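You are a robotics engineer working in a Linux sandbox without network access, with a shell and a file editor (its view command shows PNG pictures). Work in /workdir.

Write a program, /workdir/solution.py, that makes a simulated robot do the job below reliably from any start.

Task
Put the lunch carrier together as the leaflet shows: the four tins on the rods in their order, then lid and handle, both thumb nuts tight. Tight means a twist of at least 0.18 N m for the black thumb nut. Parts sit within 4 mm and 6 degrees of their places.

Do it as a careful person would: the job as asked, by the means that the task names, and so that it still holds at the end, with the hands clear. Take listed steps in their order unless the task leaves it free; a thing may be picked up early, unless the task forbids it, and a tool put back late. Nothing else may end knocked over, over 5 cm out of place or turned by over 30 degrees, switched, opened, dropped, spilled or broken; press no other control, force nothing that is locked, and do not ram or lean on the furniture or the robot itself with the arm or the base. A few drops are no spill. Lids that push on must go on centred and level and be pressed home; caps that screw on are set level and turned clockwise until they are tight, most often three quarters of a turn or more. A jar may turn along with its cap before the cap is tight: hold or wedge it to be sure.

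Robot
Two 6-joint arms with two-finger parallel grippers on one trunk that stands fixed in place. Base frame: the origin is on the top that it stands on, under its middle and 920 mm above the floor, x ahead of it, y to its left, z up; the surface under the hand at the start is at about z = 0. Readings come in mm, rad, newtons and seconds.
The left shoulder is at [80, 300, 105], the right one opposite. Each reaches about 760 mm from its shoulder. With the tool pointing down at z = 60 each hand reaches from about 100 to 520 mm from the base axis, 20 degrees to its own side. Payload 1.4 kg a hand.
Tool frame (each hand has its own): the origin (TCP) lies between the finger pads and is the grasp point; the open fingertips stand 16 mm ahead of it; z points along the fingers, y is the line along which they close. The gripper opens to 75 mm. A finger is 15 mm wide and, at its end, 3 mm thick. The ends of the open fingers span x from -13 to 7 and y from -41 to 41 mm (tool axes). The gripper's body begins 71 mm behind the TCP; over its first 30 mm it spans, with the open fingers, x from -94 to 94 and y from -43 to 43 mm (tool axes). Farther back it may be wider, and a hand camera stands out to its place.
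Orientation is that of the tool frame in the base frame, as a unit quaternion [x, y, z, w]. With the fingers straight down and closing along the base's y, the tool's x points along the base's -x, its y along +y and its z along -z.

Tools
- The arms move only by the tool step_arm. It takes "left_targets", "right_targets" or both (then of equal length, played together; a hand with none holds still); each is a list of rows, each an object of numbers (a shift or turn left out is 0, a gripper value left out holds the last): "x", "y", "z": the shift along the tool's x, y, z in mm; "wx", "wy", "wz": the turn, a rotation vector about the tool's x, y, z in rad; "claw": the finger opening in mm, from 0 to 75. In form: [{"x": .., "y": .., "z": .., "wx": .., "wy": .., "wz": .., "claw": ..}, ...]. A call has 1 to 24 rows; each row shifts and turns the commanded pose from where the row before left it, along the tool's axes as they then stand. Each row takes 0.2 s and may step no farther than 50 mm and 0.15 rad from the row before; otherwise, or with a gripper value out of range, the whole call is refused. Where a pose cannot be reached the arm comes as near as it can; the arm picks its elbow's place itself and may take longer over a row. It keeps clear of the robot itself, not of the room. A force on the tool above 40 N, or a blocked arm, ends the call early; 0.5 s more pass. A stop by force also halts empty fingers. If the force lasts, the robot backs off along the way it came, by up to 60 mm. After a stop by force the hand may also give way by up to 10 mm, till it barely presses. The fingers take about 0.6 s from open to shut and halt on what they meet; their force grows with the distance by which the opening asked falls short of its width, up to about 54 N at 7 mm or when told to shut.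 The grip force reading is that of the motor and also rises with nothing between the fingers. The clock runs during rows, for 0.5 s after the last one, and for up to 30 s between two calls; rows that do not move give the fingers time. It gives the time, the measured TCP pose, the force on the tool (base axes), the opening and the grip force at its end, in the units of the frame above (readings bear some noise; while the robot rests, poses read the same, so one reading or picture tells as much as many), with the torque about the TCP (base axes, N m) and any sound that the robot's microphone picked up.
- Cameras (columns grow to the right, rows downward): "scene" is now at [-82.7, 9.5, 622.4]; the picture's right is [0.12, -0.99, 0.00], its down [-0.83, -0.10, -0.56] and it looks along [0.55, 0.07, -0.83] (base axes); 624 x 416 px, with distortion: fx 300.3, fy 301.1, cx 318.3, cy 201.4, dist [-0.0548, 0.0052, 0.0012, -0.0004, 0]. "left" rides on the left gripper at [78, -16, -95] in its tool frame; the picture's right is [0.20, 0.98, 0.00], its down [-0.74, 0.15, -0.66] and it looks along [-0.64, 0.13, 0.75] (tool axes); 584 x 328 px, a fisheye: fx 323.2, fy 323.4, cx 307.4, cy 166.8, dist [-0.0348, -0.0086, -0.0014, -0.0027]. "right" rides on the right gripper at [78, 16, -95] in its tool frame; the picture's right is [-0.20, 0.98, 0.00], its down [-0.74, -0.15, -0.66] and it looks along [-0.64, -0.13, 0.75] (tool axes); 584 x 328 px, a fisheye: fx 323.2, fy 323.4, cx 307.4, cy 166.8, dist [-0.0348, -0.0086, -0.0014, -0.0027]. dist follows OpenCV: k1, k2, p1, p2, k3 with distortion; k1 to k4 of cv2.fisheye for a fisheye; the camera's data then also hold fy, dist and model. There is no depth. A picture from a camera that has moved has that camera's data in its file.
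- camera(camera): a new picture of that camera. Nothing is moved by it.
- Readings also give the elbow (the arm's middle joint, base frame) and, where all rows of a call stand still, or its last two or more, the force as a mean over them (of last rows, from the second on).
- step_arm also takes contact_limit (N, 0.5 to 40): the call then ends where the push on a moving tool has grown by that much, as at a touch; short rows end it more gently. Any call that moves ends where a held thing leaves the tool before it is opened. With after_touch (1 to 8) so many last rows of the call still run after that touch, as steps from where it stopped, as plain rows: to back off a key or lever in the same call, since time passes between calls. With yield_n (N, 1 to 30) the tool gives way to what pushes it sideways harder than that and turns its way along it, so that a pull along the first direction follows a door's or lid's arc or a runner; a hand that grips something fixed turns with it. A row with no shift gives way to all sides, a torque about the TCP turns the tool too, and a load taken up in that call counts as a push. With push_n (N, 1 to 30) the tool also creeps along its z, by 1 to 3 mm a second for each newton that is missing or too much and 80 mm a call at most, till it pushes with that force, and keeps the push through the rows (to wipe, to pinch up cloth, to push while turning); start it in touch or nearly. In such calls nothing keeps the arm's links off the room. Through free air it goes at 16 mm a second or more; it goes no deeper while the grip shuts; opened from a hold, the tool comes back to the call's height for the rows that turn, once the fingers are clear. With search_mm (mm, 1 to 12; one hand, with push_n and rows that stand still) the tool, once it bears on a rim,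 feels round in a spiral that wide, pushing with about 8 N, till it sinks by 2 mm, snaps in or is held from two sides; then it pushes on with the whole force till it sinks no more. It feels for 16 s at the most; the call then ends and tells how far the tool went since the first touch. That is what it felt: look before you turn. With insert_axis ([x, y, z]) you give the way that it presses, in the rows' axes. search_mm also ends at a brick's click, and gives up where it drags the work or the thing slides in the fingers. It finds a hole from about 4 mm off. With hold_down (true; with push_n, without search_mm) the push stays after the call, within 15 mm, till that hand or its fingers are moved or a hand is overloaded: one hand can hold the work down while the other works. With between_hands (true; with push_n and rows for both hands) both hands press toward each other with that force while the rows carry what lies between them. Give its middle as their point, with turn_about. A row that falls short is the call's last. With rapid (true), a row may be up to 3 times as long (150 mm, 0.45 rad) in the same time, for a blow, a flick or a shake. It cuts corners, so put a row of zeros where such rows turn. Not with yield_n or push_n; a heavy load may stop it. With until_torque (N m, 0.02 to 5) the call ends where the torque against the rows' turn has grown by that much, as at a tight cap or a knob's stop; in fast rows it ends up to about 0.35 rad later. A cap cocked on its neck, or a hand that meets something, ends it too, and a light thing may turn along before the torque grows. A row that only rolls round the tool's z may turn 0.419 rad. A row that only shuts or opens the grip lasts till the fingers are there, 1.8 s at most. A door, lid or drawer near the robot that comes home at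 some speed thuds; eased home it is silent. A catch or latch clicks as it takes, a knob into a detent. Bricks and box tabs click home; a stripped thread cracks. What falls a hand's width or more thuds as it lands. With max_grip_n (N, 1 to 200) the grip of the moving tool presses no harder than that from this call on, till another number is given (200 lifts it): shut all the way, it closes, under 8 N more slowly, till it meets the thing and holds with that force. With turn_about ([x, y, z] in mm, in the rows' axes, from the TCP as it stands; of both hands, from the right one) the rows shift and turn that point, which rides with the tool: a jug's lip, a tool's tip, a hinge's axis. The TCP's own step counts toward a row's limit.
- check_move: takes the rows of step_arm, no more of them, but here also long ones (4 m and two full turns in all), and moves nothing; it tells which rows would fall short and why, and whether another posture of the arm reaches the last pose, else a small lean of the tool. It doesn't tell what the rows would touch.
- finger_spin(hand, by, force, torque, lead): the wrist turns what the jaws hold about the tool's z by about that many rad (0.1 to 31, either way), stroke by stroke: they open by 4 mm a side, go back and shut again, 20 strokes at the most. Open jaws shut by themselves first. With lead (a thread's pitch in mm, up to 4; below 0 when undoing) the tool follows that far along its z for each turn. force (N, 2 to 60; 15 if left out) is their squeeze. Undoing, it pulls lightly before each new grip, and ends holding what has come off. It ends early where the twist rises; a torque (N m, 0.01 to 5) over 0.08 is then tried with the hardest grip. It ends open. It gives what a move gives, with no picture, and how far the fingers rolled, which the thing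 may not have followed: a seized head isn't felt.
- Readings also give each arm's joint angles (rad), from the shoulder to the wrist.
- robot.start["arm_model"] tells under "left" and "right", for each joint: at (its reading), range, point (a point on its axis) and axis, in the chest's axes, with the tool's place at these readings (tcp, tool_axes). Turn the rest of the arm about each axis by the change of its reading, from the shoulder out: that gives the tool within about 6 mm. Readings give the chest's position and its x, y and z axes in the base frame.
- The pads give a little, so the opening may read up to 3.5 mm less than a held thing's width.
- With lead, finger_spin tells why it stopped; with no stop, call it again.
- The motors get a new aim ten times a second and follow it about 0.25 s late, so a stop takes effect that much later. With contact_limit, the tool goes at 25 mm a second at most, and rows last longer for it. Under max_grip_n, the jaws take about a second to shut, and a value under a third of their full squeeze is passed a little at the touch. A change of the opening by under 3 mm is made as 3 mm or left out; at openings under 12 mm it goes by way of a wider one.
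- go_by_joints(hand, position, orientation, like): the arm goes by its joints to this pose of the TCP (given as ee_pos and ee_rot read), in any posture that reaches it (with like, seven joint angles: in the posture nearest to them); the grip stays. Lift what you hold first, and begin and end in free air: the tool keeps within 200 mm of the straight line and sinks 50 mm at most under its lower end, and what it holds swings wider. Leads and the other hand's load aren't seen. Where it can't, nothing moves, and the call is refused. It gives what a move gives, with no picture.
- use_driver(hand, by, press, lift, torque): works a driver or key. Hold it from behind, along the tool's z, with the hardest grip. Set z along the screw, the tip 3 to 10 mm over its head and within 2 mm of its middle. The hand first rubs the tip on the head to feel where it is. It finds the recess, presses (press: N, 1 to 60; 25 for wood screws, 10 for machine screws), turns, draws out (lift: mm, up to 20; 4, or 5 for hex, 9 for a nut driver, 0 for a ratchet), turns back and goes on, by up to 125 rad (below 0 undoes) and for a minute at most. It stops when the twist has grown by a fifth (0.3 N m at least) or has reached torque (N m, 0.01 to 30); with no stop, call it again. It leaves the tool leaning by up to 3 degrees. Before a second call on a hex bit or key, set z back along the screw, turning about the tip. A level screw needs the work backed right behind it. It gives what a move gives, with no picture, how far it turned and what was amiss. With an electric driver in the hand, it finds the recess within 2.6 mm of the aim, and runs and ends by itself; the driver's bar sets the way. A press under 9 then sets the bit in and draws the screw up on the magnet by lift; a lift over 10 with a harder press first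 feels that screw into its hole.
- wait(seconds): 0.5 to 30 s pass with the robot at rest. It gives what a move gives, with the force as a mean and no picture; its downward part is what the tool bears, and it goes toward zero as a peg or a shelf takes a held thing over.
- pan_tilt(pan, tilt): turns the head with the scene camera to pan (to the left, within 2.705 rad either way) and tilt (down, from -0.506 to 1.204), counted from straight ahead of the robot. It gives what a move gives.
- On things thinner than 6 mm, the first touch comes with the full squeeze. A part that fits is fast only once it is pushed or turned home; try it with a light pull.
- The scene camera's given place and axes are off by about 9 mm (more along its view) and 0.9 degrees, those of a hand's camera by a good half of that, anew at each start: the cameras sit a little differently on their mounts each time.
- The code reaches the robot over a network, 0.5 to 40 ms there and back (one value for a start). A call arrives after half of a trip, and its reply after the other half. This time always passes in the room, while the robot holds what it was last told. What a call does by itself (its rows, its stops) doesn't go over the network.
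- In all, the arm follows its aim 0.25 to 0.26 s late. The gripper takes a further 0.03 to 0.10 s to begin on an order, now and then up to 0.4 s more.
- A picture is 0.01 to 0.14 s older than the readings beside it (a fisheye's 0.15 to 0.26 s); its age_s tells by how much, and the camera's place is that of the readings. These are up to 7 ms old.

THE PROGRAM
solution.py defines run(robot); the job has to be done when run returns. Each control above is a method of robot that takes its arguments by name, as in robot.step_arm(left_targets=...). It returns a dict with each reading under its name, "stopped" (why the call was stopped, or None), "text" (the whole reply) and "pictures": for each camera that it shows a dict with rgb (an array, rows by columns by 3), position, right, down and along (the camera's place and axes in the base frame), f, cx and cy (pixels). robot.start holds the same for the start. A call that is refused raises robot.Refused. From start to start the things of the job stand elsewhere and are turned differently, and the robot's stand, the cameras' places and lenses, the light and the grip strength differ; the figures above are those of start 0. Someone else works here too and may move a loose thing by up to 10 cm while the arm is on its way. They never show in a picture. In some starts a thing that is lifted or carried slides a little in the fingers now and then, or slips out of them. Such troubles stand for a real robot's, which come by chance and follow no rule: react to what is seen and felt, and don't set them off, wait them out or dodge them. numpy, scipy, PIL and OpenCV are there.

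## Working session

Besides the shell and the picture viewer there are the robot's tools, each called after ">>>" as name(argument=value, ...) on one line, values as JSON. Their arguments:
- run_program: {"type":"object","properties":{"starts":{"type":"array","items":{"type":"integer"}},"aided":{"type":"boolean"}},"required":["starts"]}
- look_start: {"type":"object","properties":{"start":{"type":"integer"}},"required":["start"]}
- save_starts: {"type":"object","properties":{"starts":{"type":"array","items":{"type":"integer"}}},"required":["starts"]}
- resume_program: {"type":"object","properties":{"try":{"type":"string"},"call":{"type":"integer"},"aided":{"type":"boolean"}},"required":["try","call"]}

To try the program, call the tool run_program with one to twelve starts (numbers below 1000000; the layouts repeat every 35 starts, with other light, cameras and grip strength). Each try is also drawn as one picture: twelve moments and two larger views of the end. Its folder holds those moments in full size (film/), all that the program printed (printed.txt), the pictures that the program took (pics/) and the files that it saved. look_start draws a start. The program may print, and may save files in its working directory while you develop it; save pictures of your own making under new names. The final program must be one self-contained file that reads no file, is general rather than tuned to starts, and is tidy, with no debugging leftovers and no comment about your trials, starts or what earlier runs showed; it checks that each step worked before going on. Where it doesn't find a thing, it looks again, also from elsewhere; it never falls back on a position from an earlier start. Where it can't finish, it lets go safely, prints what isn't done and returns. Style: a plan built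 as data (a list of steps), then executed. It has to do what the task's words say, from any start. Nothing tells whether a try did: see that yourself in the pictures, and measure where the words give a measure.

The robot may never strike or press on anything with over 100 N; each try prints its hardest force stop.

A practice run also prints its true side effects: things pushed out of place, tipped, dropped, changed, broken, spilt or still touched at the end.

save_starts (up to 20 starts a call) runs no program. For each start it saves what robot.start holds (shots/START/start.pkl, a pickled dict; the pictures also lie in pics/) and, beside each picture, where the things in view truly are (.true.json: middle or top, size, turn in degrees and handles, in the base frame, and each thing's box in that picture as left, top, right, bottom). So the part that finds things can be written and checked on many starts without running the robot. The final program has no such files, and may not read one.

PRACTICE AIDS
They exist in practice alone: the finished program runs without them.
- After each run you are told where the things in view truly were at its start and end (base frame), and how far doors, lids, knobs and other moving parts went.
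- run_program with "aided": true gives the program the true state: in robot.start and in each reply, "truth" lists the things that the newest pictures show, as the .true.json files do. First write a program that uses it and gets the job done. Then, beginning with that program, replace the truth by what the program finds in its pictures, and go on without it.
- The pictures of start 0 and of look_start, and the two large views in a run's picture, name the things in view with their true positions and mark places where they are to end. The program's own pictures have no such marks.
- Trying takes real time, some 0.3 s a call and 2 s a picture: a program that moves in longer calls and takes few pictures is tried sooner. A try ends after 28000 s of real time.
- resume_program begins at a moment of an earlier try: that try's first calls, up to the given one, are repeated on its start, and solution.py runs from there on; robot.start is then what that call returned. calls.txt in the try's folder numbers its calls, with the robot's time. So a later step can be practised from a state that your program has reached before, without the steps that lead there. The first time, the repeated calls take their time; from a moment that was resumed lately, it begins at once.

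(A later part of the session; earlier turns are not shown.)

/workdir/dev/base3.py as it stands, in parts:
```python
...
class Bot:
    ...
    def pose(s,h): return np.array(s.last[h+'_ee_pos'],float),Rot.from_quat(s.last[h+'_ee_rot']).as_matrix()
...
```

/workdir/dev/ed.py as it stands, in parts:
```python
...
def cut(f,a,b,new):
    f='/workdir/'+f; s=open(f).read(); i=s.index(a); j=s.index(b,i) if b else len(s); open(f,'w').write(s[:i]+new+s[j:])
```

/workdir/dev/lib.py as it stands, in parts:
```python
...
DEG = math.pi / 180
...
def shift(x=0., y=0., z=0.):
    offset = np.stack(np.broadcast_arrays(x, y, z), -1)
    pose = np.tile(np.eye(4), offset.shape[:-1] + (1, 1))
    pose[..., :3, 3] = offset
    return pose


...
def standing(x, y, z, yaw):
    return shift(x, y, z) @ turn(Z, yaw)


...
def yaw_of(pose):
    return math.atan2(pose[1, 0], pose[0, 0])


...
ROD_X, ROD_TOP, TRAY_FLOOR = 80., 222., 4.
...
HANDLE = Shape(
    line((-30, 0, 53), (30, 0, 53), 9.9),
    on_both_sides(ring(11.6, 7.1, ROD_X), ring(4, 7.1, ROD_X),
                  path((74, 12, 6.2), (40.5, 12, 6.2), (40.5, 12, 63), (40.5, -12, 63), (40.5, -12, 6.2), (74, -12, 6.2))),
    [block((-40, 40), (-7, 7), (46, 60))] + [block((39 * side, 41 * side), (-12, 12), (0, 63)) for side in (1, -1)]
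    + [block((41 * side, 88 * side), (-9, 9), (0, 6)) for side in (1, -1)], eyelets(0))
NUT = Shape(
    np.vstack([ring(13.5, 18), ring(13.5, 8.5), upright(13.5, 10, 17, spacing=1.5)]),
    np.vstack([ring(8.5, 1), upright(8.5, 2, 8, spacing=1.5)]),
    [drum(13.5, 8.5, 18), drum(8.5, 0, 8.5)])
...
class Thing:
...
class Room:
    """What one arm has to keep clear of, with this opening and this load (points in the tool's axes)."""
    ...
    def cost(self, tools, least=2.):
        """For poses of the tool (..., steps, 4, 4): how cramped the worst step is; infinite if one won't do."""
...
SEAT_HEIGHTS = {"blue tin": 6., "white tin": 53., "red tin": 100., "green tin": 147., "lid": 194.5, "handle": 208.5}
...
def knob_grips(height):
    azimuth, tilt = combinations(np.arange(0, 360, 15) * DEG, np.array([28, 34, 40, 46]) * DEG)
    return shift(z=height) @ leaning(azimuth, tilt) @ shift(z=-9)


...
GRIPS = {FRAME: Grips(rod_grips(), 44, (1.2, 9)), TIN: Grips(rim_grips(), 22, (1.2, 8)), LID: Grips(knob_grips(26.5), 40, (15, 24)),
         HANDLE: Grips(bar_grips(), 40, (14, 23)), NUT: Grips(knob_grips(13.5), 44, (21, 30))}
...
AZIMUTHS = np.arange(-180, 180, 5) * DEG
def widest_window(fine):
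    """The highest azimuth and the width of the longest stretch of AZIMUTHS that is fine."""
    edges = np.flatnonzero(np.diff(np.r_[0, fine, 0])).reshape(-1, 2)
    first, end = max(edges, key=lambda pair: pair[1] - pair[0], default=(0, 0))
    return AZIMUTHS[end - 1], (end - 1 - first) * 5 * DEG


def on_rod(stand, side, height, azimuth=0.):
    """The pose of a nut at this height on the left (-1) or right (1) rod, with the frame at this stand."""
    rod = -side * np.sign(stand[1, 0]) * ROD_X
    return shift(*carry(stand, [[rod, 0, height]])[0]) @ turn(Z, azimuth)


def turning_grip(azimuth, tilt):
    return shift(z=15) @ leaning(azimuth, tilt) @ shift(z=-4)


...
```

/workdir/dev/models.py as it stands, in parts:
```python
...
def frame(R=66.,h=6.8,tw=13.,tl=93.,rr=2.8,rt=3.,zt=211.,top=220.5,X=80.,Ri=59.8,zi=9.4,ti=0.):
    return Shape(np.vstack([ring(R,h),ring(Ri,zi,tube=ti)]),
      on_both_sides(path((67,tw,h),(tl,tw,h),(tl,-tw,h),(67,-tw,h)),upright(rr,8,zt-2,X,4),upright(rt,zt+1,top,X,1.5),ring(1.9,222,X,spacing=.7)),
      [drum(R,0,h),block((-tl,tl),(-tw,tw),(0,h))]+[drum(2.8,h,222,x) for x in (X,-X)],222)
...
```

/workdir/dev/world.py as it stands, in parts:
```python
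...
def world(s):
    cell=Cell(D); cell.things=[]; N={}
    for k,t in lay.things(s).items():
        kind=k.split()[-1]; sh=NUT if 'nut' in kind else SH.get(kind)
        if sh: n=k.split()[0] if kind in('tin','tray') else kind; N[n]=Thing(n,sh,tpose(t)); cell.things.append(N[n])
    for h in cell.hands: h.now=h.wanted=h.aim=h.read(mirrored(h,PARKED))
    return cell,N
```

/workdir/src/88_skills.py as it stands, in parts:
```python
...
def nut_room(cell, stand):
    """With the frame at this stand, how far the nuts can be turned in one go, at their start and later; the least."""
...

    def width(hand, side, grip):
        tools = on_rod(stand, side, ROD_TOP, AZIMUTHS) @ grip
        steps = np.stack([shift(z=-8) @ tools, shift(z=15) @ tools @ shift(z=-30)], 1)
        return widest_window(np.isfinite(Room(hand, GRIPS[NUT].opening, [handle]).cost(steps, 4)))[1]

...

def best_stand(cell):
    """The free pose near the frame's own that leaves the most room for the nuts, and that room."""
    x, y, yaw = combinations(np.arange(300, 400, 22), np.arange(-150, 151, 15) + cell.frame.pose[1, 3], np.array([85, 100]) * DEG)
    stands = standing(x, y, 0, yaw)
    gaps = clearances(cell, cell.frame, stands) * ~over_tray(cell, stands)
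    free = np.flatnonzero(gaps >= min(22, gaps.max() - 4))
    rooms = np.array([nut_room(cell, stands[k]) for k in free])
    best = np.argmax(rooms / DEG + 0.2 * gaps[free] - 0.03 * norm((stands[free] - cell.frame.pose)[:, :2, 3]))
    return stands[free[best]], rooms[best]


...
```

```bash
cd /workdir && cat src/80_cell.py src/85_grips.py
```

```text
# ---------------------------------------------------------------- moving

STICKING = np.array([.05, .12, .05, .6, .6, .62]) * DEG          # how far a moving joint trails its aim
TIN_SAG = np.array([0, .0016, .0018, .018, .019, .025]) * DEG    # how far a tin bends each joint, per mm of lever
QUICK, LADEN, GENTLE = 32., 16., 5.                              # mm a row
NARROW = 20.


class Hand(Arm):
    """An arm with its latest readings, what it was last told, and what it holds."""

    def __init__(self, name, reply):
        super().__init__(name)
        self.hear(reply)
        self.aim = self.wanted = self.now
        self.heading, self.claw = np.zeros(6), min(self.opening, 75.)
        self.held, self.grip, self.taken_from, self.last_shot = None, None, None, None

    def hear(self, reply):
        self.now, self.opening = self.reading(reply), reply[self.name + "_opening"]
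        self.force, self.torque = np.array(reply[self.name + "_force"]), np.array(reply[self.name + "_torque"])

    def pressed(self):
        """Whether something bears on the hand from below harder than the joints' friction can feign."""
        return self.force[2] > 16

    def where(self):
        return self.tool(self.true(self.now))

    def meant(self):
        return self.tool(self.true(self.wanted))

    def miss(self, goal):
        """How far from where the goal has them the held thing's holes are, or else the fingertips."""
        marks = carry(inverse(self.grip), self.held.shape.holes) if self.held else [[0, 0, 10]]
        return carry(self.where(), marks) - carry(goal, marks)

    def told(self, read):
        """The pose of the tool as the robot reckons it."""
        return self.base @ inverse(self.shoulder()) @ self.tool(read)

    def lead(self, read):
        """How far the aim has to be ahead of the joints, for their friction and for the load."""
        lead = STICKING * self.heading
        if self.held and self.held.shape is TIN:
            lead = lead + TIN_SAG * self.jacobian(read, carry(self.tool(read) @ inverse(self.grip), [[0, 0, 22]])[0])[5]
        return lead

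    def learn(self, share):
        """The robot's aim drifts from call to call: put this share of the present miss down to that."""
        self.aim = self.aim - share * (self.wanted - self.now)

    def rows_along(self, reads, pace):
        """Rows for step_arm along these read angles, with a soft start and end."""
        reads = np.vstack([self.wanted, reads])
        tools = self.tool(reads)
        turns = Rotation.from_matrix(tools[1:, :3, :3] @ tools[:-1, :3, :3].transpose(0, 2, 1)).magnitude()
        way = np.r_[0, np.cumsum(np.maximum(norm(np.diff(tools[:, :3, 3], axis=0)), 340 * turns) + 1e-9)]
        speeds = np.ones(math.ceil(way[-1] / pace + 0.9))
        speeds[[0, -1]] = 0.5
        rows = []
        for mark in way[-1] * np.cumsum(speeds) / speeds.sum():
            wanted = np.array([np.interp(mark, way, joint) for joint in reads.T])
            self.heading = np.where(np.abs(wanted - self.wanted) > 0.04 * DEG, np.sign(wanted - self.wanted), self.heading)
            aim = np.clip(wanted + self.lead(wanted), JOINT_LOW, JOINT_HIGH)
            size = step_between(self.told(self.aim), self.told(aim))
            poses = self.told(np.linspace(self.aim, aim, 2 + int(max(norm(size[:3]) / 0.14, norm(size[3:]) / 46))))
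            for step in inverse(poses[:-1]) @ poses[1:]:
                rows.append(dict(zip(("wx", "wy", "wz", "x", "y", "z"), step_between(np.eye(4), step).tolist())))
            self.aim, self.wanted = aim, wanted
        return rows


class Cell:
    """The robot, and what is known of the things before it."""

    def __init__(self, robot):
        self.robot, self.chance = robot, np.random.default_rng(0)
        self.hands = [Hand(name, robot.start) for name in ("left", "right")]
        self.things, self.frame = [UNSEEN], None
        self.seats = {}    # the parts that are on the rods: their poses in the frame's axes
        self.last_grip, self.failed_grips = None, []    # (hand, pose of the tool)

    def other(self, hand):
        return self.hands[hand is self.hands[0]]

    def named(self, name):
        return next(thing for thing in self.things if thing.name == name)

    def follow_frame(self):
        for part, seat in self.seats.items():
            part.pose = self.frame.pose @ seat

    def call(self, rows, **options):
        """One call of step_arm, with rows for one hand or both: {hand: rows}."""
        reply = self.robot.step_arm(**{hand.name + "_targets": own for hand, own in rows.items()}, **options)
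        for hand in self.hands:
            hand.hear(reply)
            if hand.held:
                hand.held.pose = hand.where() @ inverse(hand.grip)
        return reply

    def drive(self, ways, pace, still=1, **options):
        """Follow true angles, {hand: angles}; returns why the robot stopped early, if it did."""
        rows = {hand: hand.rows_along(hand.read(angles), pace) for hand, angles in ways.items()}
        count = max(map(len, rows.values())) + still
        for hand, own in rows.items():
            own[0]["claw"] = float(hand.claw)
            own += [{"x": 0.}] * (count - len(own))
        for at in range(0, count, 24):
            reply = self.call({hand: own[at:at + 24] for hand, own in rows.items()}, **options)
            stopped = reply["stopped"] or ("out of reach" if "out of reach" in reply["text"] else None)
            if stopped:
                for hand in ways:
                    hand.aim, hand.wanted, hand.heading = hand.now, hand.now, np.zeros(6)
                return stopped
        return None

    def slide(self, hand, goal, pace, **options):
        """Move the tool straight to a pose."""
        start = hand.meant()
        step = step_between(start, goal)
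        count = 2 + int(norm(step * [25, 25, 25, .1, .1, .1]))
        angles = hand.solve(np.array([nudged(start, share * step) for share in np.linspace(0, 1, count)]))
        if hand.room(angles[1:]).min() < min(0, hand.room(angles[0])) - 0.3 * DEG:
            raise Trouble("the %s arm can't reach there" % hand.name)
        return self.drive({hand: angles}, pace, **options)

    def settle(self, hand, goal, within, rounds=10):
        """Come to rest at a pose in free air; returns whether that worked."""
        for _ in range(rounds):
            if self.slide(hand, goal, GENTLE) or hand.pressed():
                return False
            if norm(hand.miss(goal) * [1, 1, 0.5]).max() < within:
                return True
            hand.learn(0.7)
            behind = hand.wanted - hand.now
            hand.heading = np.where(np.abs(behind) > 0.15 * DEG, np.sign(behind), hand.heading)
        return False

    def set_claw(self, hands, opening, **options):
        for hand in hands:
            hand.claw = opening
        self.call({hand: [{"claw": float(opening)}, {"x": 0.}] for hand in hands}, **options)

    def room(self, hand):
        load = carry(inverse(hand.grip), hand.held.shape.points) if hand.held else np.zeros((0, 3))
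        other = self.other(hand)
        return Room(hand, max(hand.claw, hand.opening), [thing for thing in self.things if thing is not hand.held], load,
                    balls_of(other, other.true(other.now), other.opening))

    def travel(self, hand, goal):
        """Bring the arm to these true angles by a clear way."""
        way, margin = self.room(hand).route(hand.true(hand.wanted), goal, self.chance)
        stopped = self.drive({hand: way}, min(LADEN if hand.held else QUICK, 1.5 * margin), still=3)
        if stopped:
            raise Trouble("the %s arm stopped on its way: %s" % (hand.name, stopped))
        hand.learn(0.4)

    def snap(self, hand):
        picture = self.robot.camera(camera=hand.name)["pictures"][hand.name]
        hand.last_shot = Shot(hand, {each: (each.now, each.opening) for each in self.hands}, picture)
        return hand.last_shot


# ---------------------------------------------------------------- choosing grips and places

@dataclass
class Grips:
    """Poses of the tool in a thing's own axes, the opening to come with, and what it reads when the thing is held."""
    poses: np.ndarray
    opening: float
    width: tuple


def rim_grips():
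    lug, side, ahead, tilt = combinations([0, math.pi], [1, -1], np.arange(35, 146, 10) * DEG, np.array([33, 40, 47]) * DEG)
    return turn(Z, lug - side * ahead) @ shift(59.2, 0, 39.5 + 16 * np.cos(tilt) + 6 * np.sin(tilt)) @ leaning(side * math.pi / 2, tilt)


def knob_grips(height):
    azimuth, tilt = combinations(np.arange(0, 360, 15) * DEG, np.array([28, 34, 40, 46]) * DEG)
    return shift(z=height) @ leaning(azimuth, tilt) @ shift(z=-9)


def bar_grips():
    end, around, along = combinations([0, math.pi], np.arange(-50, 51, 10) * DEG, np.arange(0, 51, 10) * DEG)
    return turn(Z, end) @ shift(z=53.3) @ turn(X, around) @ leaning(0, along) @ shift(z=-4)


def rod_grips():
    rod, height, azimuth, tilt = combinations([0, math.pi], [70, 100], np.arange(45, 316, 15) * DEG, np.array([60, 72, 84]) * DEG)
    return turn(Z, rod) @ shift(ROD_X, 0, height) @ leaning(azimuth, tilt) @ shift(z=-3)


GRIPS = {FRAME: Grips(rod_grips(), 44, (1.2, 9)), TIN: Grips(rim_grips(), 22, (1.2, 8)), LID: Grips(knob_grips(26.5), 40, (15, 24)),
         HANDLE: Grips(bar_grips(), 40, (14, 23)), NUT: Grips(knob_grips(13.5), 44, (21, 30))}
STAND_OFF, LIFT, FULL_GRIP = 55., 45., 200
DETOUR = 400.    # what it costs to put a thing down on the way


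def grip_steps(tools, lift):
    """The tool at a grip, on its way there along the fingers, and above it."""
    return np.stack([tools @ shift(z=-back) for back in (0, STAND_OFF / 2, STAND_OFF)]
                    + [shift(z=up) @ tools for up in np.linspace(0, lift, 2 + int(lift // 35))[1:]], -3)


def grip_cost(cell, hand, thing, poses, grips, lift=LIFT):
    """[pose, grip]: how awkward it is for the hand to take or leave the thing there."""
    room = Room(hand, GRIPS[thing.shape].opening, [other for other in cell.things if other is not thing])
    tools = poses[:, None] @ grips
    tilt, reach = np.arccos(np.clip(-tools[..., 2, 2], -1, 1)) / DEG, norm((tools - hand.base)[..., :2, 3])
    return room.cost(grip_steps(tools, lift)) + (tilt - 30) ** 2 / 4 + np.maximum(reach - 460, 0) ** 2 / 4


def clearances(cell, thing, poses):
    """For each pose the gap from the thing's outline to all else, the trays' floors left aside."""
    others = [Thing("rim", Shape(NO_EDGES, NO_EDGES, TRAY.solids[1:]), other.pose) if other.shape is TRAY else other
              for other in cell.things if other is not thing]
    outline = thing.shape.edges[::6, :3] * [1, 1, 0] + [0, 0, 3]
    return gaps_to(others + FIXTURES, carry(poses, outline), np.zeros(len(outline))).min(1)


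def over_tray(cell, poses):
    return np.any([tray.shape.solids[0].distance(carry(inverse(tray.pose), poses[:, :3, 3] * [1, 1, 0]), 1) < 1
                   for tray in cell.things if tray.shape is TRAY], 0)


def free_places(cell, thing):
    """Poses in which the thing can stand for a while: on the table or on a tray's floor, clear of all else."""
    x, y, yaw = combinations(np.arange(130, 480, 25), np.arange(-200, 620, 25), np.arange(0, 180, 22.5) * DEG)
    poses = standing(x, y, 0, yaw)
    poses[over_tray(cell, poses), 2, 3] = TRAY_FLOOR
    apart = np.min([norm(poses[:, :2, 3] - other.pose[:2, 3]) for other in cell.things
                    if other is not thing and other.shape is not TRAY], 0)
    poses = poses[(clearances(cell, thing, poses) > 14) & (apart > 70)]
    poses = poses[cell.chance.permutation(len(poses))[:120]]
    return np.concatenate([poses, poses @ turn(Z, math.pi)])


def next_move(cell, thing, goal_costs):
    """How to bring the thing nearer to its goal: (hand, grip, where to put it down or None for the goal itself).

    goal_costs holds for each hand and grip how awkward the goal is to reach so."""
    grips, moves = GRIPS[thing.shape].poses, []
    here = {hand: grip_cost(cell, hand, thing, thing.pose[None], grips)[0] for hand in cell.hands}
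    for hand, tool in cell.failed_grips:
        here[hand] += 500 * np.exp(-norm((thing.pose @ grips - tool)[:, :3, 3]) / 300 - norm((thing.pose @ grips - tool)[:, :3, 2]))
    for hand in cell.hands:
        costs = here[hand] + goal_costs[hand]
        moves.append((costs.min(), hand, grips[costs.argmin()], None))
    least = min(costs.min() for costs in here.values()) + min(costs.min() for costs in goal_costs.values())
    if min(move[0] for move in moves) > least + DETOUR:
        places = free_places(cell, thing)

        def by_way_of_places(hand, costs):
            best = np.argsort(costs)[:np.clip(np.sum(costs < costs.min() + DETOUR), 1, 14)]
            total = grip_cost(cell, hand, thing, places, grips[best]) + costs[best]
            return total.min(1), best[total.argmin(1)]

        onward = np.min([by_way_of_places(hand, goal_costs[hand])[0] for hand in cell.hands], 0)
        for hand in cell.hands:
            costs, chosen = by_way_of_places(hand, here[hand])
            best = np.argmin(costs + onward)
            moves.append((costs[best] + onward[best] + DETOUR, hand, grips[chosen[best]], places[best]))
    cost, *move = min(moves, key=lambda move: move[0])
    if not np.isfinite(cost):
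        raise Trouble("no way to bring the %s to its place" % thing.name)
    return move
```

```bash
cd /workdir && cat src/82_look.py src/40_shapes.py
```

```text
# ---------------------------------------------------------------- looking around

# The right arm's joints, in degrees, for pictures of its half of the table from well above all that stands there.
SURVEY = np.array([
    [-21, -18, 95, 79, 42, 47], [-8, -6, 87, 55, -16, 108], [2, 3, 81, 68, 34, 107], [19, 5, 89, 22, 32, 106],
    [26, -18, 110, 25, 38, 106], [37, 7, 64, 79, 16, 41], [55, -11, 83, 77, 16, 49], [57, -9, 95, 79, -51, -108],
    [-29, -2, 84, 74, -25, -105], [-31, 7, 67, 73, 16, 49], [-31, 4, 80, 68, 41, 108], [-56, 15, 65, 68, 28, 103],
    [-60, -1, 86, 79, 48, 100], [-57, -10, 86, 71, 25, 43]]) * DEG
PARKED = np.array([-50, -25, 88, 72, 0, 0]) * DEG
PARTS = [("blue tin", TIN), ("white tin", TIN), ("red tin", TIN), ("green tin", TIN), ("lid", LID), ("frame", FRAME),
         ("handle", HANDLE), ("first nut", NUT), ("second nut", NUT)]
# The leaflet's order from the bottom up, and how high above the frame's foot each part comes to sit.
SEAT_HEIGHTS = {"blue tin": 6., "white tin": 53., "red tin": 100., "green tin": 147., "lid": 194.5, "handle": 208.5}


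def mirrored(hand, angles):
    return hand.true(angles * [hand.side, 1, 1, 1, hand.side, hand.side])


def park(cell, hand):
    if norm(hand.true(hand.wanted) - mirrored(hand, PARKED)) > 0.1:
        cell.travel(hand, mirrored(hand, PARKED))


def rise(cell):
    """Take both hands straight up out of whatever stands around them, leaning only as the wrists need."""
    for hand in cell.hands:
        x, y, z = hand.where()[:3, 3]
        outward = math.atan2(y - hand.base[1, 3], x - hand.base[0, 3])
        heights = np.linspace(z, 310, 20)[1:]
        tools = shift(x, y, heights) @ leaning(outward, np.interp(heights, [140, 180, 220, 310], [2, 9, 22, 42]) * DEG)
        stopped = cell.drive({hand: hand.solve(tools)}, LADEN)
        if stopped:
            raise Trouble("the %s hand could not rise: %s" % (hand.name, stopped))
        hand.claw = NARROW


def survey_shots(cell, scatter):
    """Pictures of the whole table; scatter (rad) makes the views differ from earlier ones."""
    shots = []
    for hand in cell.hands:
        if hand.held:
            continue
        hand.claw = NARROW
        for angles in SURVEY:
            tries = np.array([mirrored(hand, angles + cell.chance.normal(0, scatter + 0.005 * k, 6)) for k in range(30)])
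            fine = np.isfinite(cell.room(hand).cost(hand.tool(tries)[:, None], least=18))
            if fine.any():
                cell.travel(hand, tries[fine.argmax()])
                shots.append(cell.snap(hand))
        park(cell, hand)
    return shots


def survey(cell):
    """Calibrate the arms, and find the parts and the trays."""
    rise(cell)
    for attempt in range(3):
        shots = survey_shots(cell, 0.05 * attempt)
        calibration = Calibration(cell.hands, shots)
        rims = tin_rims(shots)
        calibration.anchor({rim: standing_spread(8) for rim in rims}, rims)
        plan, known, missing = GroundPlan(shots, WORK_AREA), [], []
        for name, shape in PARTS + [("tray", TRAY)] * 2:
            thing = Thing(name, shape, np.eye(4))
            found = identify(plan, thing, [0 if shape in (FRAME, TRAY) else TRAY_FLOOR], known)
            (known if found else missing).append(thing)
        if not missing:
            calibration.anchor({thing: standing_spread(2) for thing in known}, known)
            for thing in known:
                thing.pose = levelled(thing.pose)
            cell.things = known
            cell.frame = cell.named("frame")
            return
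    raise Trouble("not found: " + ", ".join(thing.name for thing in missing))


def stands_there(shots, thing, things):
    """Whether the pictures show the thing about where it is thought to be; if so its pose is put right."""
    before, shots = thing.pose, best_shots(shots, thing, things, 8)
    if shots:
        best_fit(shots, {thing: standing_spread(3, 1)}, things)
    if not (shots and recognised(thing)):
        thing.pose = before
        return False
    thing.pose = levelled(thing.pose)
    return True


def look_again(cell):
    """Look over the whole table, and search for all that is not where it was."""
    for attempt in range(3):
        shots = survey_shots(cell, 0.05 * attempt)
        top = max([cell.frame, *cell.seats], key=lambda part: (part.shape is not NUT, part.pose[2, 3]))
        loose = [thing for thing in cell.things if thing is top or (thing is not cell.frame and thing not in cell.seats)]
        lost = [thing for thing in loose if not stands_there(shots, thing, cell.things)]
        plan, known = GroundPlan(shots, WORK_AREA), [thing for thing in loose if thing not in lost]
        for thing in list(lost):
            if identify(plan, thing, [thing.pose[2, 3]] if thing is top else [TRAY_FLOOR, 0], known):
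                lost.remove(thing)
                known.append(thing)
        if top is not cell.frame:
            seen = top.pose @ inverse(cell.seats[top])
            cell.frame.pose = standing(*seen[:2, 3], cell.frame.pose[2, 3], yaw_of(cell.frame.pose)
                                       + wrapped(yaw_of(seen) - yaw_of(cell.frame.pose), math.pi))
        cell.follow_frame()
        lost = [thing.name for thing in lost if thing.shape is not TRAY and not has_slid_down(cell, shots, thing)]
        if not lost:
            return
    raise Trouble("not found: " + ", ".join(lost))


def has_slid_down(cell, shots, part):
    """Whether a part that has left the fingers over the rods has come to its seat by itself."""
    if part.name not in SEAT_HEIGHTS or list(SEAT_HEIGHTS).index(part.name) != len(cell.seats):
        return False
    before, seat = part.pose, shift(z=SEAT_HEIGHTS[part.name])
    part.pose = cell.frame.pose @ seat
    if stands_there(shots, part, cell.things):
        cell.seats[part] = seat
    else:
        part.pose = before
    return part in cell.seats


def stations(cell, hand, targets, focus, count):
    """True angles from which the hand's camera sees much of the targets' ends around the focus, from several sides."""
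    tries, draw, hand.claw = 9000, cell.chance.uniform, NARROW
    outward = math.atan2(*(focus - hand.base[:3, 3])[1::-1])
    tools = leaning(outward + draw(-1.3, 1.3, tries), draw(0.1, 1.3, tries)) @ turn(Z, draw(-2, 2, tries))
    cameras = tools @ hand.camera_on_tool()
    rays = unit(np.c_[draw(-0.5, 0.5, tries), draw(-0.3, 0.1, tries), np.ones(tries)])
    rays = (cameras[:, :3, :3] @ rays[..., None])[..., 0]
    tools[:, :3, 3] = focus - draw(150, 270, (tries, 1)) * rays - cameras[:, :3, 3]
    tools = tools[(hand.room(hand.solve(tools)) > 4 * DEG) & (rays[:, 2] < 0.1)][:1200]
    tools = tools[np.isfinite(cell.room(hand).cost(tools[:, None], least=24))][:100]
    if not len(tools):
        raise Trouble("the %s hand finds no place to look from" % hand.name)
    shot, worth, cameras = copy.copy(hand.last_shot), np.zeros(len(tools)), tools @ hand.camera_on_tool()
    shot.postures = {each: (each.now, each.opening) for each in cell.hands}
    things = [thing for thing in cell.things if thing.shape is not TRAY and norm(thing.pose[:2, 3] - focus[:2]) < 100]
    for k, shot.pose in enumerate(cameras):
        for thing in targets:
            index, points = seen_edges(shot, thing, things)[:2]
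            weight = (index >= len(thing.shape.body)) * np.exp(-(norm(points - focus) / 130) ** 4)
            weight *= 200 / norm(points - shot.pose[:3, 3])
            worth[k] += sum(math.sqrt(weight[side * thing.shape.edges[index, 0] > 0].sum()) for side in (1, -1))
    ways, chosen = unit(focus - cameras[:, :3, 3]), []
    for _ in range(count):
        chosen.append(worth.argmax())
        worth *= 1 - 0.9 * np.maximum(dot(ways, ways[chosen[-1]]), 0) ** 4
    return list(hand.solve(tools[chosen]))


def views_from(cell, hand, places):
    """A picture from each of the places, the nearest first; one that can't be reached gives way to the hand's own."""
    shots, left = [], list(range(len(places)))
    while left:
        left.sort(key=lambda k: -norm(places[k] - hand.true(hand.wanted)))
        k = left.pop()
        try:
            if norm(places[k] - hand.true(hand.wanted)) > 0.01:
                cell.travel(hand, places[k])
        except NoWay:
            places[k] = hand.true(hand.wanted)
        shots.append(cell.snap(hand))
    return shots


# ---------------------------------------------------------------- shapes: edges to look for, solids that hide and block

class Solid:
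    """The convex hull of some points."""

    def __init__(self, points):
        self.points = np.array(points, float)
        self.planes = np.unique(ConvexHull(self.points).equations.round(4), axis=0)
        self.low, self.high = self.points.min(0), self.points.max(0)

    def distance(self, points, within):
        """From each point to the solid; right to a few mm up to `within`."""
        distance = norm(np.maximum(np.maximum(self.low - points, points - self.high), 0))
        near = distance < within
        by_planes = (points[near] @ self.planes[:, :3].T + self.planes[:, 3]).max(-1)
        distance[near] = np.where(distance[near] > 0, np.maximum(distance[near], by_planes), by_planes)
        return distance

    def hides(self, eye, points, grown):
        outside = self.planes[:, :3] @ eye + self.planes[:, 3] - grown
        rate = (points - eye) @ self.planes[:, :3].T
        crossing = -outside / np.where(np.abs(rate) < 1e-9, 1e-9, rate)
        return np.where(rate <= -1e-9, crossing, 0).max(1) < np.where(rate > -1e-9, crossing, 1).min(1, initial=1)


def drum(radius, bottom, top, x=0., top_radius=None):
    angles = np.linspace(0, 2 * math.pi, 24 if radius > 20 else 10, endpoint=False)
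    return Solid([(x + r * math.cos(a), r * math.sin(a), z) for a in angles
                  for r, z in ((radius, bottom), (top_radius or radius, top))])


def block(xs, ys, zs):
    return Solid(np.transpose(combinations(xs, ys, zs)))


def edge_points(points, tangents, thickness):
    """Rows of (point, tangent, signed offset): an edge itself, or the two outlines of a tube around it."""
    return np.vstack([np.c_[points, tangents, np.full(len(points), offset)] for offset in {thickness, -thickness}])


def ring(radius, z, x=0., tube=0., spacing=None):
    count = round(2 * math.pi * radius / (spacing or (4 if radius > 20 else 2)))
    angles = np.arange(count) * 2 * math.pi / count
    cos, sin, zero = np.cos(angles), np.sin(angles), np.zeros(count)
    return edge_points(np.c_[x + radius * cos, radius * sin, zero + z], np.c_[-sin, cos, zero], tube)


def line(start, end, tube=0., spacing=2.5):
    start, end = np.array(start, float), np.array(end, float)
    count = math.ceil(norm(end - start) / spacing)
    points = start + ((np.arange(count) + 0.5) / count)[:, None] * (end - start)
    return edge_points(points, np.tile(unit(end - start), (count, 1)), tube)


def upright(radius, bottom, top, x=0., spacing=2.5):
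    return line((x, 0, bottom), (x, 0, top), radius, spacing)


def path(*corners, spacing=2.5):
    return np.vstack([line(a, b, spacing=spacing) for a, b in zip(corners, corners[1:])])


def on_both_sides(*edges):
    edges = np.vstack(edges)
    return np.vstack([edges, edges * [-1, -1, 1, -1, -1, 1, 1]])


@dataclass(eq=False)
class Shape:
    """Origin under the middle, x towards an eyelet."""
    body: np.ndarray
    ends: np.ndarray
    solids: list
    holes: np.ndarray = field(default_factory=lambda: np.zeros((1, 3)))    # where the rods go in

    def __post_init__(self):
        self.edges = np.vstack([self.body, self.ends])
        self.points = np.vstack([solid.points for solid in self.solids])
        self.radius, self.height = norm(self.points[:, :2]).max(), self.points[:, 2].max()


def eyelets(z):
    return np.array([[ROD_X, 0, z], [-ROD_X, 0, z]])


NO_EDGES = np.zeros((0, 7))
ROD_X, ROD_TOP, TRAY_FLOOR = 80., 222., 4.
TIN = Shape(
    np.vstack([ring(59.7, 50.9, tube=1.3), ring(59.8, 5.5), ring(54.5, 0), upright(59.8, 8, 47)]),
    on_both_sides(ring(8.8, 48.3, ROD_X), ring(4, 48.3, ROD_X), ring(8.8, 30.7, ROD_X), ring(4, 30.7, ROD_X),
                  upright(8.8, 32, 47, ROD_X, 1.5),
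                  *[line((62, y, z), (72, y, z), spacing=2) for y in (5.7, -5.7) for z in (31.5, 47.5)]),
    [drum(59.8, 5.5, 50), drum(54.5, 0, 5.5), block((-74, 74), (-5.7, 5.7), (31.5, 47.5))]
    + [drum(8.8, 30.7, 48.3, x) for x in (ROD_X, -ROD_X)], eyelets(30.7))
FRAME = Shape(
    np.vstack([ring(66, 6.5), ring(59.5, 8.8)]),
    on_both_sides(path((67, 12.7, 6.5), (92.5, 12.7, 6.5), (92.5, -12.7, 6.5), (67, -12.7, 6.5)),
                  upright(2.8, 8, 209, ROD_X, 4), upright(3.1, 212, 220.5, ROD_X, 1.5),
                  ring(1.9, ROD_TOP, ROD_X, spacing=0.7)),
    [drum(66, 0, 6.5), block((-92.5, 92.5), (-12.7, 12.7), (0, 6.5))]
    + [drum(2.8, 6.5, ROD_TOP, x) for x in (ROD_X, -ROD_X)])
LID = Shape(
    np.vstack([ring(61.8, 9), ring(10.3, 31), ring(10.3, 20.7), upright(10.3, 22, 30)]),
    on_both_sides(ring(8.8, 14.9, ROD_X), ring(3.9, 14.9, ROD_X), ring(8.8, 6, ROD_X),
                  line((63, 5.8, 14), (72, 5.8, 14)), line((63, -5.8, 14), (72, -5.8, 14))),
    [drum(61.8, 8, 16, top_radius=20), drum(10.3, 16, 31)] + [drum(8.8, 6, 14.9, x) for x in (ROD_X, -ROD_X)], eyelets(6))
HANDLE = Shape(
    line((-30, 0, 53), (30, 0, 53), 9.9),
    on_both_sides(ring(11.6, 7.1, ROD_X), ring(4, 7.1, ROD_X),
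                  path((74, 12, 6.2), (40.5, 12, 6.2), (40.5, 12, 63), (40.5, -12, 63), (40.5, -12, 6.2), (74, -12, 6.2))),
    [block((-40, 40), (-7, 7), (46, 60))] + [block((39 * side, 41 * side), (-12, 12), (0, 63)) for side in (1, -1)]
    + [block((41 * side, 88 * side), (-9, 9), (0, 6)) for side in (1, -1)], eyelets(0))
NUT = Shape(
    np.vstack([ring(13.5, 18), ring(13.5, 8.5), upright(13.5, 10, 17, spacing=1.5)]),
    np.vstack([ring(8.5, 1), upright(8.5, 2, 8, spacing=1.5)]),
    [drum(13.5, 8.5, 18), drum(8.5, 0, 8.5)])
TRAY = Shape(
    on_both_sides(line((164, -158, 14.5), (164, 158, 14.5), spacing=8),
                  line((-144, 178.5, 14.5), (144, 178.5, 14.5), spacing=8)),
    NO_EDGES,
    [block((-164, 164), (-178, 178), (0, TRAY_FLOOR))]
    + [block((156 * side, 163 * side), (-178, 178), (0, 14)) for side in (1, -1)]
    + [block((-164, 164), (170 * side, 177 * side), (0, 14)) for side in (1, -1)])
```

```bash
cd /workdir && cat dev/dry.py dev/wrap.py dev/nutexp.py solution.py dev/build.py dev/pr.sh dev/ed.py
```

```text
# kinematic dry run over the layouts
import os,time,traceback
from world import *
import lib
NAMES=dict(blue='blue tin',white='white tin',red='red tin',green='green tin')
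W={TIN:4,LID:20,HANDLE:19,NUT:26,FRAME:5.5}
class Stat: rows=0; calls=0; pics=0; log=[]
def call(self,rows,**o):
    Stat.calls+=1; Stat.rows+=len(list(rows.values())[0])
    for h in self.hands:
        h.now=h.wanted
        h.opening=h.claw if h.claw>0 else (W[h.held.shape] if h.held else h.opening)
        if h.held: h.held.pose=h.where()@inverse(h.grip)
    return dict(stopped=None,text='')
def snap(self,hand):
    Stat.pics+=1
    hand.last_shot=Shot(hand,{e:(e.now,e.opening) for e in self.hands},D.start['pictures'][hand.name]); return hand.last_shot
def bf(shots,loose,things,*a):
    for t in loose: t.support=(1,1)
    return True
def sd(cell,hand,pose):
    cell.slide(hand,shift(z=-2)@pose@hand.grip,GENTLE); hand.held.pose=pose; lib.let_go(cell,hand)
def ct(cell,hand,side,places,first,width,aside):
    Stat.log.append('w%d'%(width/DEG+.5))
    at=lambda gap,az=first: on_rod(cell.frame.pose,side,ROD_TOP+gap,az)@hand.grip
    cell.slide(hand,at(-3),3); cell.drive({hand:hand.solve(at(-3,first-np.linspace(0,width,12)))},10); return True
pa=lib.put_aside; pk=lib.take
def put(cell,hand,place): Stat.log.append('aside'); pa(cell,hand,place)
def tk(cell,hand,thing,grip):
    Stat.log.append(thing.name[:2]+':'+hand.name[0]); ch=lib.check_hold; lib.check_hold=lambda h:None; pk(cell,hand,thing,grip); lib.check_hold=ch; hand.opening=W[thing.shape]
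Cell.call=call; Cell.snap=snap; lib.best_fit=bf; lib.set_down=sd; lib.catch_thread=ct; lib.put_aside=put; lib.take=tk; Hand.learn=lambda s,x:None
lib.look_again=lambda cell:[park(cell,h) for h in cell.hands]
r0=Room.route
def route(self,a,b,ch):
    t=time.time(); w,m=r0(self,a,b,ch)
    if m<17 or time.time()-t>8: Stat.log.append('[m%d %ds %s]'%(m,time.time()-t,traceback.extract_stack()[-3].name))
    return w,m
Room.route=route
def dry(s):
    cell,N=world(s); Stat.rows=Stat.calls=Stat.pics=0; Stat.log=[]; t0=time.time()
    for t in cell.things: t.name=NAMES.get(t.name,t.name)
    cell.frame=N['frame']
    for h in cell.hands: h.claw=h.opening=20; snap(cell,h)
    try:
        Stat.log.append('R%d'%round(nut_room(cell,cell.frame.pose)/DEG)); set_up_frame(cell); Stat.log.append('R%d y%d'%(round(nut_room(cell,cell.frame.pose)/DEG),yaw_of(cell.frame.pose)/DEG%180))
        if os.environ.get('ONLY'): raise Trouble('')
        for n,z in (('blue tin',6),('white tin',53),('red tin',100),('green tin',147),('lid',194.5),('handle',208.5)): put_on_rods(cell,n); cell.follow_frame()
        for side in(-1,1): start_nut(cell,side)
        T=go_to_nuts(cell); Stat.log+=['%s t%d %d'%(t.hand.name[0],t.tilt/DEG+.5,round(t.first/DEG)) for t in T]+['W%d'%(T[0].width/DEG+.5)]
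    except Trouble as e: Stat.log.append('FAIL '+str(e)+' '+'>'.join(f.name for f in traceback.extract_tb(e.__traceback__)[1:]))
    print(s,cell.frame.pose[:2,3].round().astype(int),' '.join(Stat.log),'| %ds robot %d pics %ds cpu'%(Stat.rows*.2+Stat.calls*.5,Stat.pics,time.time()-t0),flush=True)
if __name__=='__main__':
    for s in sys.argv[1:]: dry(int(s))
import sys, os, pickle, time, traceback, copy, json
sys.path.insert(0,'/workdir/dev')
import lib
from lib import *
np.set_printoptions(precision=2,suppress=True,linewidth=200)
def ps(T): return '(%.1f %.1f %.1f yaw %.2f tilt %.2f)'%(*T[:3,3],yaw_of(T)/DEG,tilt_of(T)/DEG)
SHAPES={n:getattr(lib,n) for n in ('TIN','FRAME','LID','HANDLE','NUT','TRAY','UNSEEN')}
class Pk(pickle.Pickler):
    def persistent_id(s,o):
        for n,v in SHAPES.items():
            if o is v: return n
        if isinstance(o,Rec): return 'ROBOT'
class Un(pickle.Unpickler):
    def persistent_load(s,n): return SHAPES.get(n)
def off(t,F):
    p=carry(inverse(F.pose)@t.pose,t.shape.holes); return (p-np.sign(p[:,:1])*[80,0,0]-[0,0,222]).ravel()
def dump(o,f):
    with open(f,'wb') as h: Pk(h).dump(o)
def load(f):
    with open(f,'rb') as h: return Un(h).load()
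def extra(r): return [l for l in r['text'].split('\n') if not l.startswith(('left_','right_','chest','head','time','left joints','right joints'))]
class Rec:
    def __init__(s,robot,n=0): s.r=robot; s.start=robot.start; s.Refused=robot.Refused; s.n=n; s.log=[]; s.cell=None; s.truth={}; s.last=robot.start; s.fits=[]; s.t0=time.time()
    def __getattr__(s,name):
        if name.startswith('__'): raise AttributeError(name)
        def f(**kw):
            r=getattr(s.r,name)(**kw); s.n+=1
            for t in r.get('truth') or []: s.truth[t['name']]=t
            if 'left_ee_pos' in r:
                s.last=r
                if [l for l in extra(r) if not l.startswith('stops so far')]: print('   [%d]'%s.n,extra(r))
            st={h.name:(h.aim.copy(),h.wanted.copy(),h.heading.copy(),h.lead(h.wanted),h.held and h.held.name) for h in s.cell.hands} if s.cell else None
            s.log.append((s.n,name,{k:(len(v) if k.endswith('targets') else v) for k,v in kw.items()},{k:v for k,v in r.items() if k not in('pictures','text')},st)); return r
        return f
    def ck(s,tag=''):
        for h in s.cell.hands:
            if h.last_shot: h.last_shot.kept_gradients=None
        dump(s.cell,f'ck_{s.n}.pkl'); print('== checkpoint',s.n,tag,'t=%.0f real=%.0f'%(s.last['time_s'],time.time()-s.t0))
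def begin(robot,resume=None):
    R=Rec(robot)
    if resume: R.n=resume[1]; cell=load('/workdir/runs/%s/ck_%d.pkl'%resume); cell.robot=R
    else: cell=Cell(R)
    R.cell=cell; fit0=lib.best_fit
    def fit(shots,loose,things,*a,**kw):
        b=copy.copy(things); S=[copy.copy(x) for x in shots]; TT=[copy.copy(t) for t in things]; P=[t.pose for t in loose]
        for x in S: x.kept_gradients=None
        ok=fit0(shots,loose,things,*a,**kw)
        R.fits.append(dict(n=R.n,shots=S,things=TT,loose={TT[things.index(t)]:v for t,v in loose.items()},args=a,kw=kw,after=[t.pose for t in loose],cams=[x.pose for x in shots],support=[t.support for t in loose]))
        for t,p in zip(loose,P): d=step_between(p,t.pose); print('   fit#%d [%d] %s %s moved'%(len(R.fits)-1,R.n,t.name,ps(t.pose)),(d[:3]/DEG).round(1),d[3:].round(1),'sup %.2f %.2f %.2f'%(*t.support,t.seen),'' if ok else 'NO',off(t,cell.frame).round(1) if len(loose)>1 and t.shape is not FRAME else '')
        return ok
    lib.best_fit=fit
    return R,cell
def finish(R): dump(dict(log=R.log,fits=R.fits),'log.pkl'); print(' '*2100)
def named(cell,n): return [t for t in cell.things if t.name==n][0]
def state(R,h,tag=''): print('  ',tag,'[%d]'%R.n,'miss',step_between(h.meant(),h.where())*[1/DEG,1/DEG,1/DEG,1,1,1],'F',R.last[h.name+'_force'],'T',R.last[h.name+'_torque'],'open',h.opening)
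def main(robot,body,resume=None):
    R,cell=begin(robot,resume)
    try: body(R,cell)
    except Exception: traceback.print_exc(file=sys.stdout)
    finish(R)
def tru(R,tag='',what=('nut',),cam='scene'):
    r=R.camera(camera=cam)
    print('  T',tag,[(t['name'][-5:],t['centre'],t['yaw'],t['tilt']) for t in r.get('truth') or [] if any(w in t['name'] for w in what)])
from wrap import *
def start_no(): 
    import re; m=re.findall(r'start(\d+)',os.getcwd()); return int(m[-1]) if m else 0
def line(R,T,tag):
    print('  ',tag,'[%d]'%R.n,' | '.join('%s a%.1f Tz%.2f o%.1f F%s m%s'%(t.hand.name[0],t.turned()/DEG,t.hand.twist,t.hand.opening,np.round(R.last[t.hand.name+'_force']).astype(int),(t.hand.where()-t.hand.meant())[:3,3].round(1)) for t in T))
def experiment(cell,T=None,grip=30,limit=0.6,total=0):
    R=cell.robot
    if T is None:
        R.ck('nuts on'); tru(R,what=('nut','handle'))
        T=go_to_nuts(cell); cell.T=T; R.ck('at nuts')
    print('turners',[(t.hand.name,round(t.tilt/DEG),round(t.first/DEG),round(t.width/DEG)) for t in T],'grip',grip,'limit',limit)
    hands=[t.hand for t in T]; W=T[0].width; fine=False
    for k in range(80):
        swing(cell,T,0,26)
        cell.set_claw(hands,0,max_grip_n=grip)
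        if not all(21<h.opening<30 for h in hands): line(R,T,'lost'); break
        for t in T: t.centre()
        fine=fine or total>3.7*360-W/DEG
        done=False
        for end in np.linspace(0,W,1+(int(W/DEG/15) if fine else 1))[1:]:
            st=swing(cell,T,end,20 if not fine else 10,still=3,until_torque=limit)
            line(R,T,'s%d %d %s'%(k,total+end/DEG,st or ''))
            if st or max(h.twist for h in hands)>limit: done=True; break
        total+=W/DEG; fine=fine or max(h.twist for h in hands)>0.22
        if done: R.ck('tight'); break
        if total>7*360: break
        cell.set_claw(hands,44)
        if fine or k%4==0: tru(R,what=('nut','handle')); R.ck('open total %d'%total)
    cell.set_claw(hands,44); tru(R,what=('nut','handle')); R.ck('let go')
import sys; sys.path.insert(0,'/workdir/dev')
from nutexp import *
def body(R,cell):
    s=start_no(); grip,limit=[(30,.5),(200,.6),(200,.9),(25,.7)][s%4]
    for what,skill,*d in lib.PLAN:
        if skill is lib.tighten_nuts: skill=lambda c:experiment(c,None,grip,limit)
        ok=carry_out(cell,what,skill,*d); R.ck(what)
        if not ok: return
def run(robot): main(robot,body)
import glob,sys
parts=sorted(glob.glob('/workdir/src/[0-9]*.py'))
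s=''.join(open(p).read() for p in parts)
open('/workdir/dev/lib.py','w').write(s)
if len(sys.argv)>1:
    open('/workdir/solution.py','w').write(s+''.join('\n\n'+open(f).read() for f in sys.argv[1:] if f!='final'))
for r in ${@:-$(ls -d /workdir/runs/* | tail -1)}; do echo "## $r"; cut -c1-230 $r/printed.txt | grep -v '^ *$' | tr -s ' '; done
def sub(f,a,b,n=1):
    f='/workdir/'+f; s=open(f).read(); assert s.count(a)>=1,(f,a); open(f,'w').write(s.replace(a,b) if n==0 else s.replace(a,b,n))
def cut(f,a,b,new):
    f='/workdir/'+f; s=open(f).read(); i=s.index(a); j=s.index(b,i) if b else len(s); open(f,'w').write(s[:i]+new+s[j:])
```

```bash
cd /workdir && cat dev/world.py; cat > dev/nr.py <<'E'
from world import *
cell,N=world(1); cell.frame=N['frame']
def W(hand,side,grip,stand,mode):
    handle=Thing("handle", HANDLE, stand @ shift(z=SEAT_HEIGHTS["handle"]))
    tools = on_rod(stand, side, ROD_TOP, AZIMUTHS) @ grip
    if mode==0: steps=np.stack([shift(z=-8)@tools,shift(z=-3)@tools],1)
    else: steps=np.stack([shift(z=-8)@tools,shift(z=15)@tools],1)
    return widest_window(np.isfinite(Room(hand, GRIPS[NUT].opening, [handle]).cost(steps, 3)))[1]/DEG
print(cell.frame.pose[:2,3],yaw_of(cell.frame.pose)/DEG)
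for x in (260,300,340,380,420):
  for y in (-150,-75,0,75,150):
    st=standing(x,y,0,90*DEG)
    print(x,y,' | '.join(h.name[0]+' T '+' '.join('%3d'%W(h,h.side,turning_grip(0,t*DEG),st,0) for t in (45,55,65,75,85))+' S '+' '.join('%3d'%max(W(e,h.side,knob_grips(13.5)[k],st,1) for e in cell.hands) for k in (0,2,3)) for h in cell.hands))
E
cd dev && python3 build.py && OMP_NUM_THREADS=1 python3 nr.py
```

```text
from dv import *
import lay
SH={'tin':TIN,'frame':FRAME,'lid':LID,'handle':HANDLE,'tray':TRAY}
class Dummy:
    def __init__(s): s.start=pickle.load(open('shots/0/start.pkl','rb'))
D=Dummy()
def world(s):
    cell=Cell(D); cell.things=[]; N={}
    for k,t in lay.things(s).items():
        kind=k.split()[-1]; sh=NUT if 'nut' in kind else SH.get(kind)
        if sh: n=k.split()[0] if kind in('tin','tray') else kind; N[n]=Thing(n,sh,tpose(t)); cell.things.append(N[n])
    for h in cell.hands: h.now=h.wanted=h.aim=h.read(mirrored(h,PARKED))
    return cell,NTraceback (most recent call last):
  File "/workdir/dev/nr.py", line 1, in <module>
    from world import *
  File "/workdir/dev/world.py", line 6, in <module>
    D=Dummy()
  File "/workdir/dev/world.py", line 5, in __init__
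    def __init__(s): s.start=pickle.load(open('shots/0/start.pkl','rb'))
                                         ~~~~^^^^^^^^^^^^^^^^^^^^^^^^^^
FileNotFoundError: [Errno 2] No such file or directory: 'shots/0/start.pkl'
```

```bash
cd /workdir && OMP_NUM_THREADS=1 python3 dev/nr.py
```

```text
[359. 202.] -85.0
260 -150 l T  80 115 119 130 130 S  20  95 105 | r T  25  14  10   0  -5 S   0  45  25
260 -75 l T  75 110 115 125 119 S  45  95 100 | r T  50  35  20  10   0 S  25  65  75
260 0 l T  65 100 100  29  20 S  40  85  90 | r T  65 100 100  29  20 S  40  85  90
260 75 l T  50  35  20  10   0 S  25  65  75 | r T  75 110 115 125 119 S  45  95 100
260 150 l T  25  14  10   0  -5 S   0  45  25 | r T  80 115 119 130 130 S  20  95 105
300 -150 l T  75 110 115 130 125 S  -5  85 100 | r T  29  40  25  10   5 S   5  50  55
300 -75 l T  70 105 110 119 119 S  35  85  95 | r T  50  80  40  20  14 S  25  65  75
300 0 l T  65  95 100 110  35 S  35  80  90 | r T  65  95 100 110  35 S  35  80  90
300 75 l T  50  80  40  20  14 S  25  65  75 | r T  70 105 110 119 119 S  35  85  95
300 150 l T  29  40  25  10   5 S   5  50  55 | r T  75 110 115 130 125 S  -5  85 100
340 -150 l T  65 105 110 125 125 S  -5  75  90 | r T  35  65  45  25  20 S   5  50  59
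340 -75 l T  65 100 105 115 115 S  20  80  90 | r T  45  80  85  40  29 S  20  65  75
340 0 l T  59  90  95 105 105 S  25  75  85 | r T  59  90  95 105 105 S  25  75  85
340 75 l T  45  80  85  40  29 S  20  65  75 | r T  65 100 105 115 115 S  20  80  90
340 150 l T  35  65  45  25  20 S   5  50  59 | r T  65 105 110 125 125 S  -5  75  90
380 -150 l T  55  95 105 119 119 S  -5  50  80 | r T  35  65  70  80  40 S   5  50  59
380 -75 l T  59  95 100 115 115 S  -5  75  85 | r T  45  75  85  90  90 S  14  59  70
380 0 l T  55  90  95 105 100 S  14  70  80 | r T  55  90  95 105 100 S  14  70  80
380 75 l T  45  75  85  90  90 S  14  59  70 | r T  59  95 100 115 115 S  -5  75  85
380 150 l T  35  65  70  80  40 S   5  50  59 | r T  55  95 105 119 119 S  -5  50  80
420 -150 l T  40  85 100 115 119 S  -5   0  55 | r T  29  65  70  80  80 S   0  50  55
420 -75 l T  50  90 100 110 110 S  -5  59  75 | r T  40  75  80  90  90 S   5  59  70
420 0 l T  50  85  90 100 100 S  -5  65  75 | r T  50  85  90 100 100 S  -5  65  75
420 75 l T  40  75  80  90  90 S   5  59  70 | r T  50  90 100 110 110 S  -5  59  75
420 150 l T  29  65  70  80  80 S   0  50  55 | r T  40  85 100 115 119 S  -5   0  55
```

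```bash
cd /workdir && PYTHONPATH=dev python3 - <<'E'
from ed import *
cut('src/88_skills.py','    def width(hand, side, grip):','def best_stand','''    def width(hand, side, grip, heights):
        tools = shift(z=heights) @ (on_rod(stand, side, ROD_TOP, AZIMUTHS) @ grip)[:, None]
        return widest_window(np.isfinite(Room(hand, GRIPS[NUT].opening, [handle]).cost(tools, 3)))[1]

    for hand in cell.hands:
        widths.append(max(width(hand, hand.side, turning_grip(0, tilt * DEG), [-8, -3]) for tilt in (55, 65, 75)) - 15 * DEG)
        widths.append(max(width(each, hand.side, knob_grips(13.5)[2], [-8, 18]) for each in cell.hands))
    return min(*widths, 65 * DEG)


''')
E
python3 dev/build.py; cat > dev/nr2.py <<'E'
from world import *
for s in range(35):
    cell,N=world(s); cell.frame=f=N['frame']
    print(s,f.pose[:2,3].round().astype(int),round(yaw_of(f.pose)/DEG%180),'R',round(nut_room(cell,f.pose)/DEG))
E
OMP_NUM_THREADS=1 python3 dev/nr2.py
```

```text
0 [407 195] 31 R -5
1 [359 202] 95 R 0
2 [397  87] 90 R 60
3 [400  87] 29 R -5
4 [422 159] 177 R -10
5 [355  94] 174 R -5
6 [420  72] 163 R -5
7 [406 222] 40 R -5
8 [358 242] 141 R -5
9 [395 152] 70 R 25
10 [345 215] 85 R 10
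11 [396  92] 88 R 55
12 [347 106] 11 R -5
13 [412 109] 174 R -5
14 [354  83] 86 R 55
15 [346 119] 8 R -5
16 [403  74] 97 R 60
17 [413 123] 171 R -5
18 [295  42] 90 R 65
19 [288 254] 0 R -20
20 [285 223] 166 R -20
21 [437 118] 176 R -5
22 [375 124] 179 R -5
23 [438  47] 101 R 40
24 [432 107] 92 R 25
25 [415 161] 21 R -5
26 [343  71] 104 R 60
27 [336  95] 8 R -5
28 [401 122] 167 R -5
29 [352 190] 100 R -5
30 [385  96] 90 R 60
31 [406 149] 89 R 0
32 [378  61] 164 R -5
33 [391 105] 153 R -5
34 [354 215] 90 R 10
```

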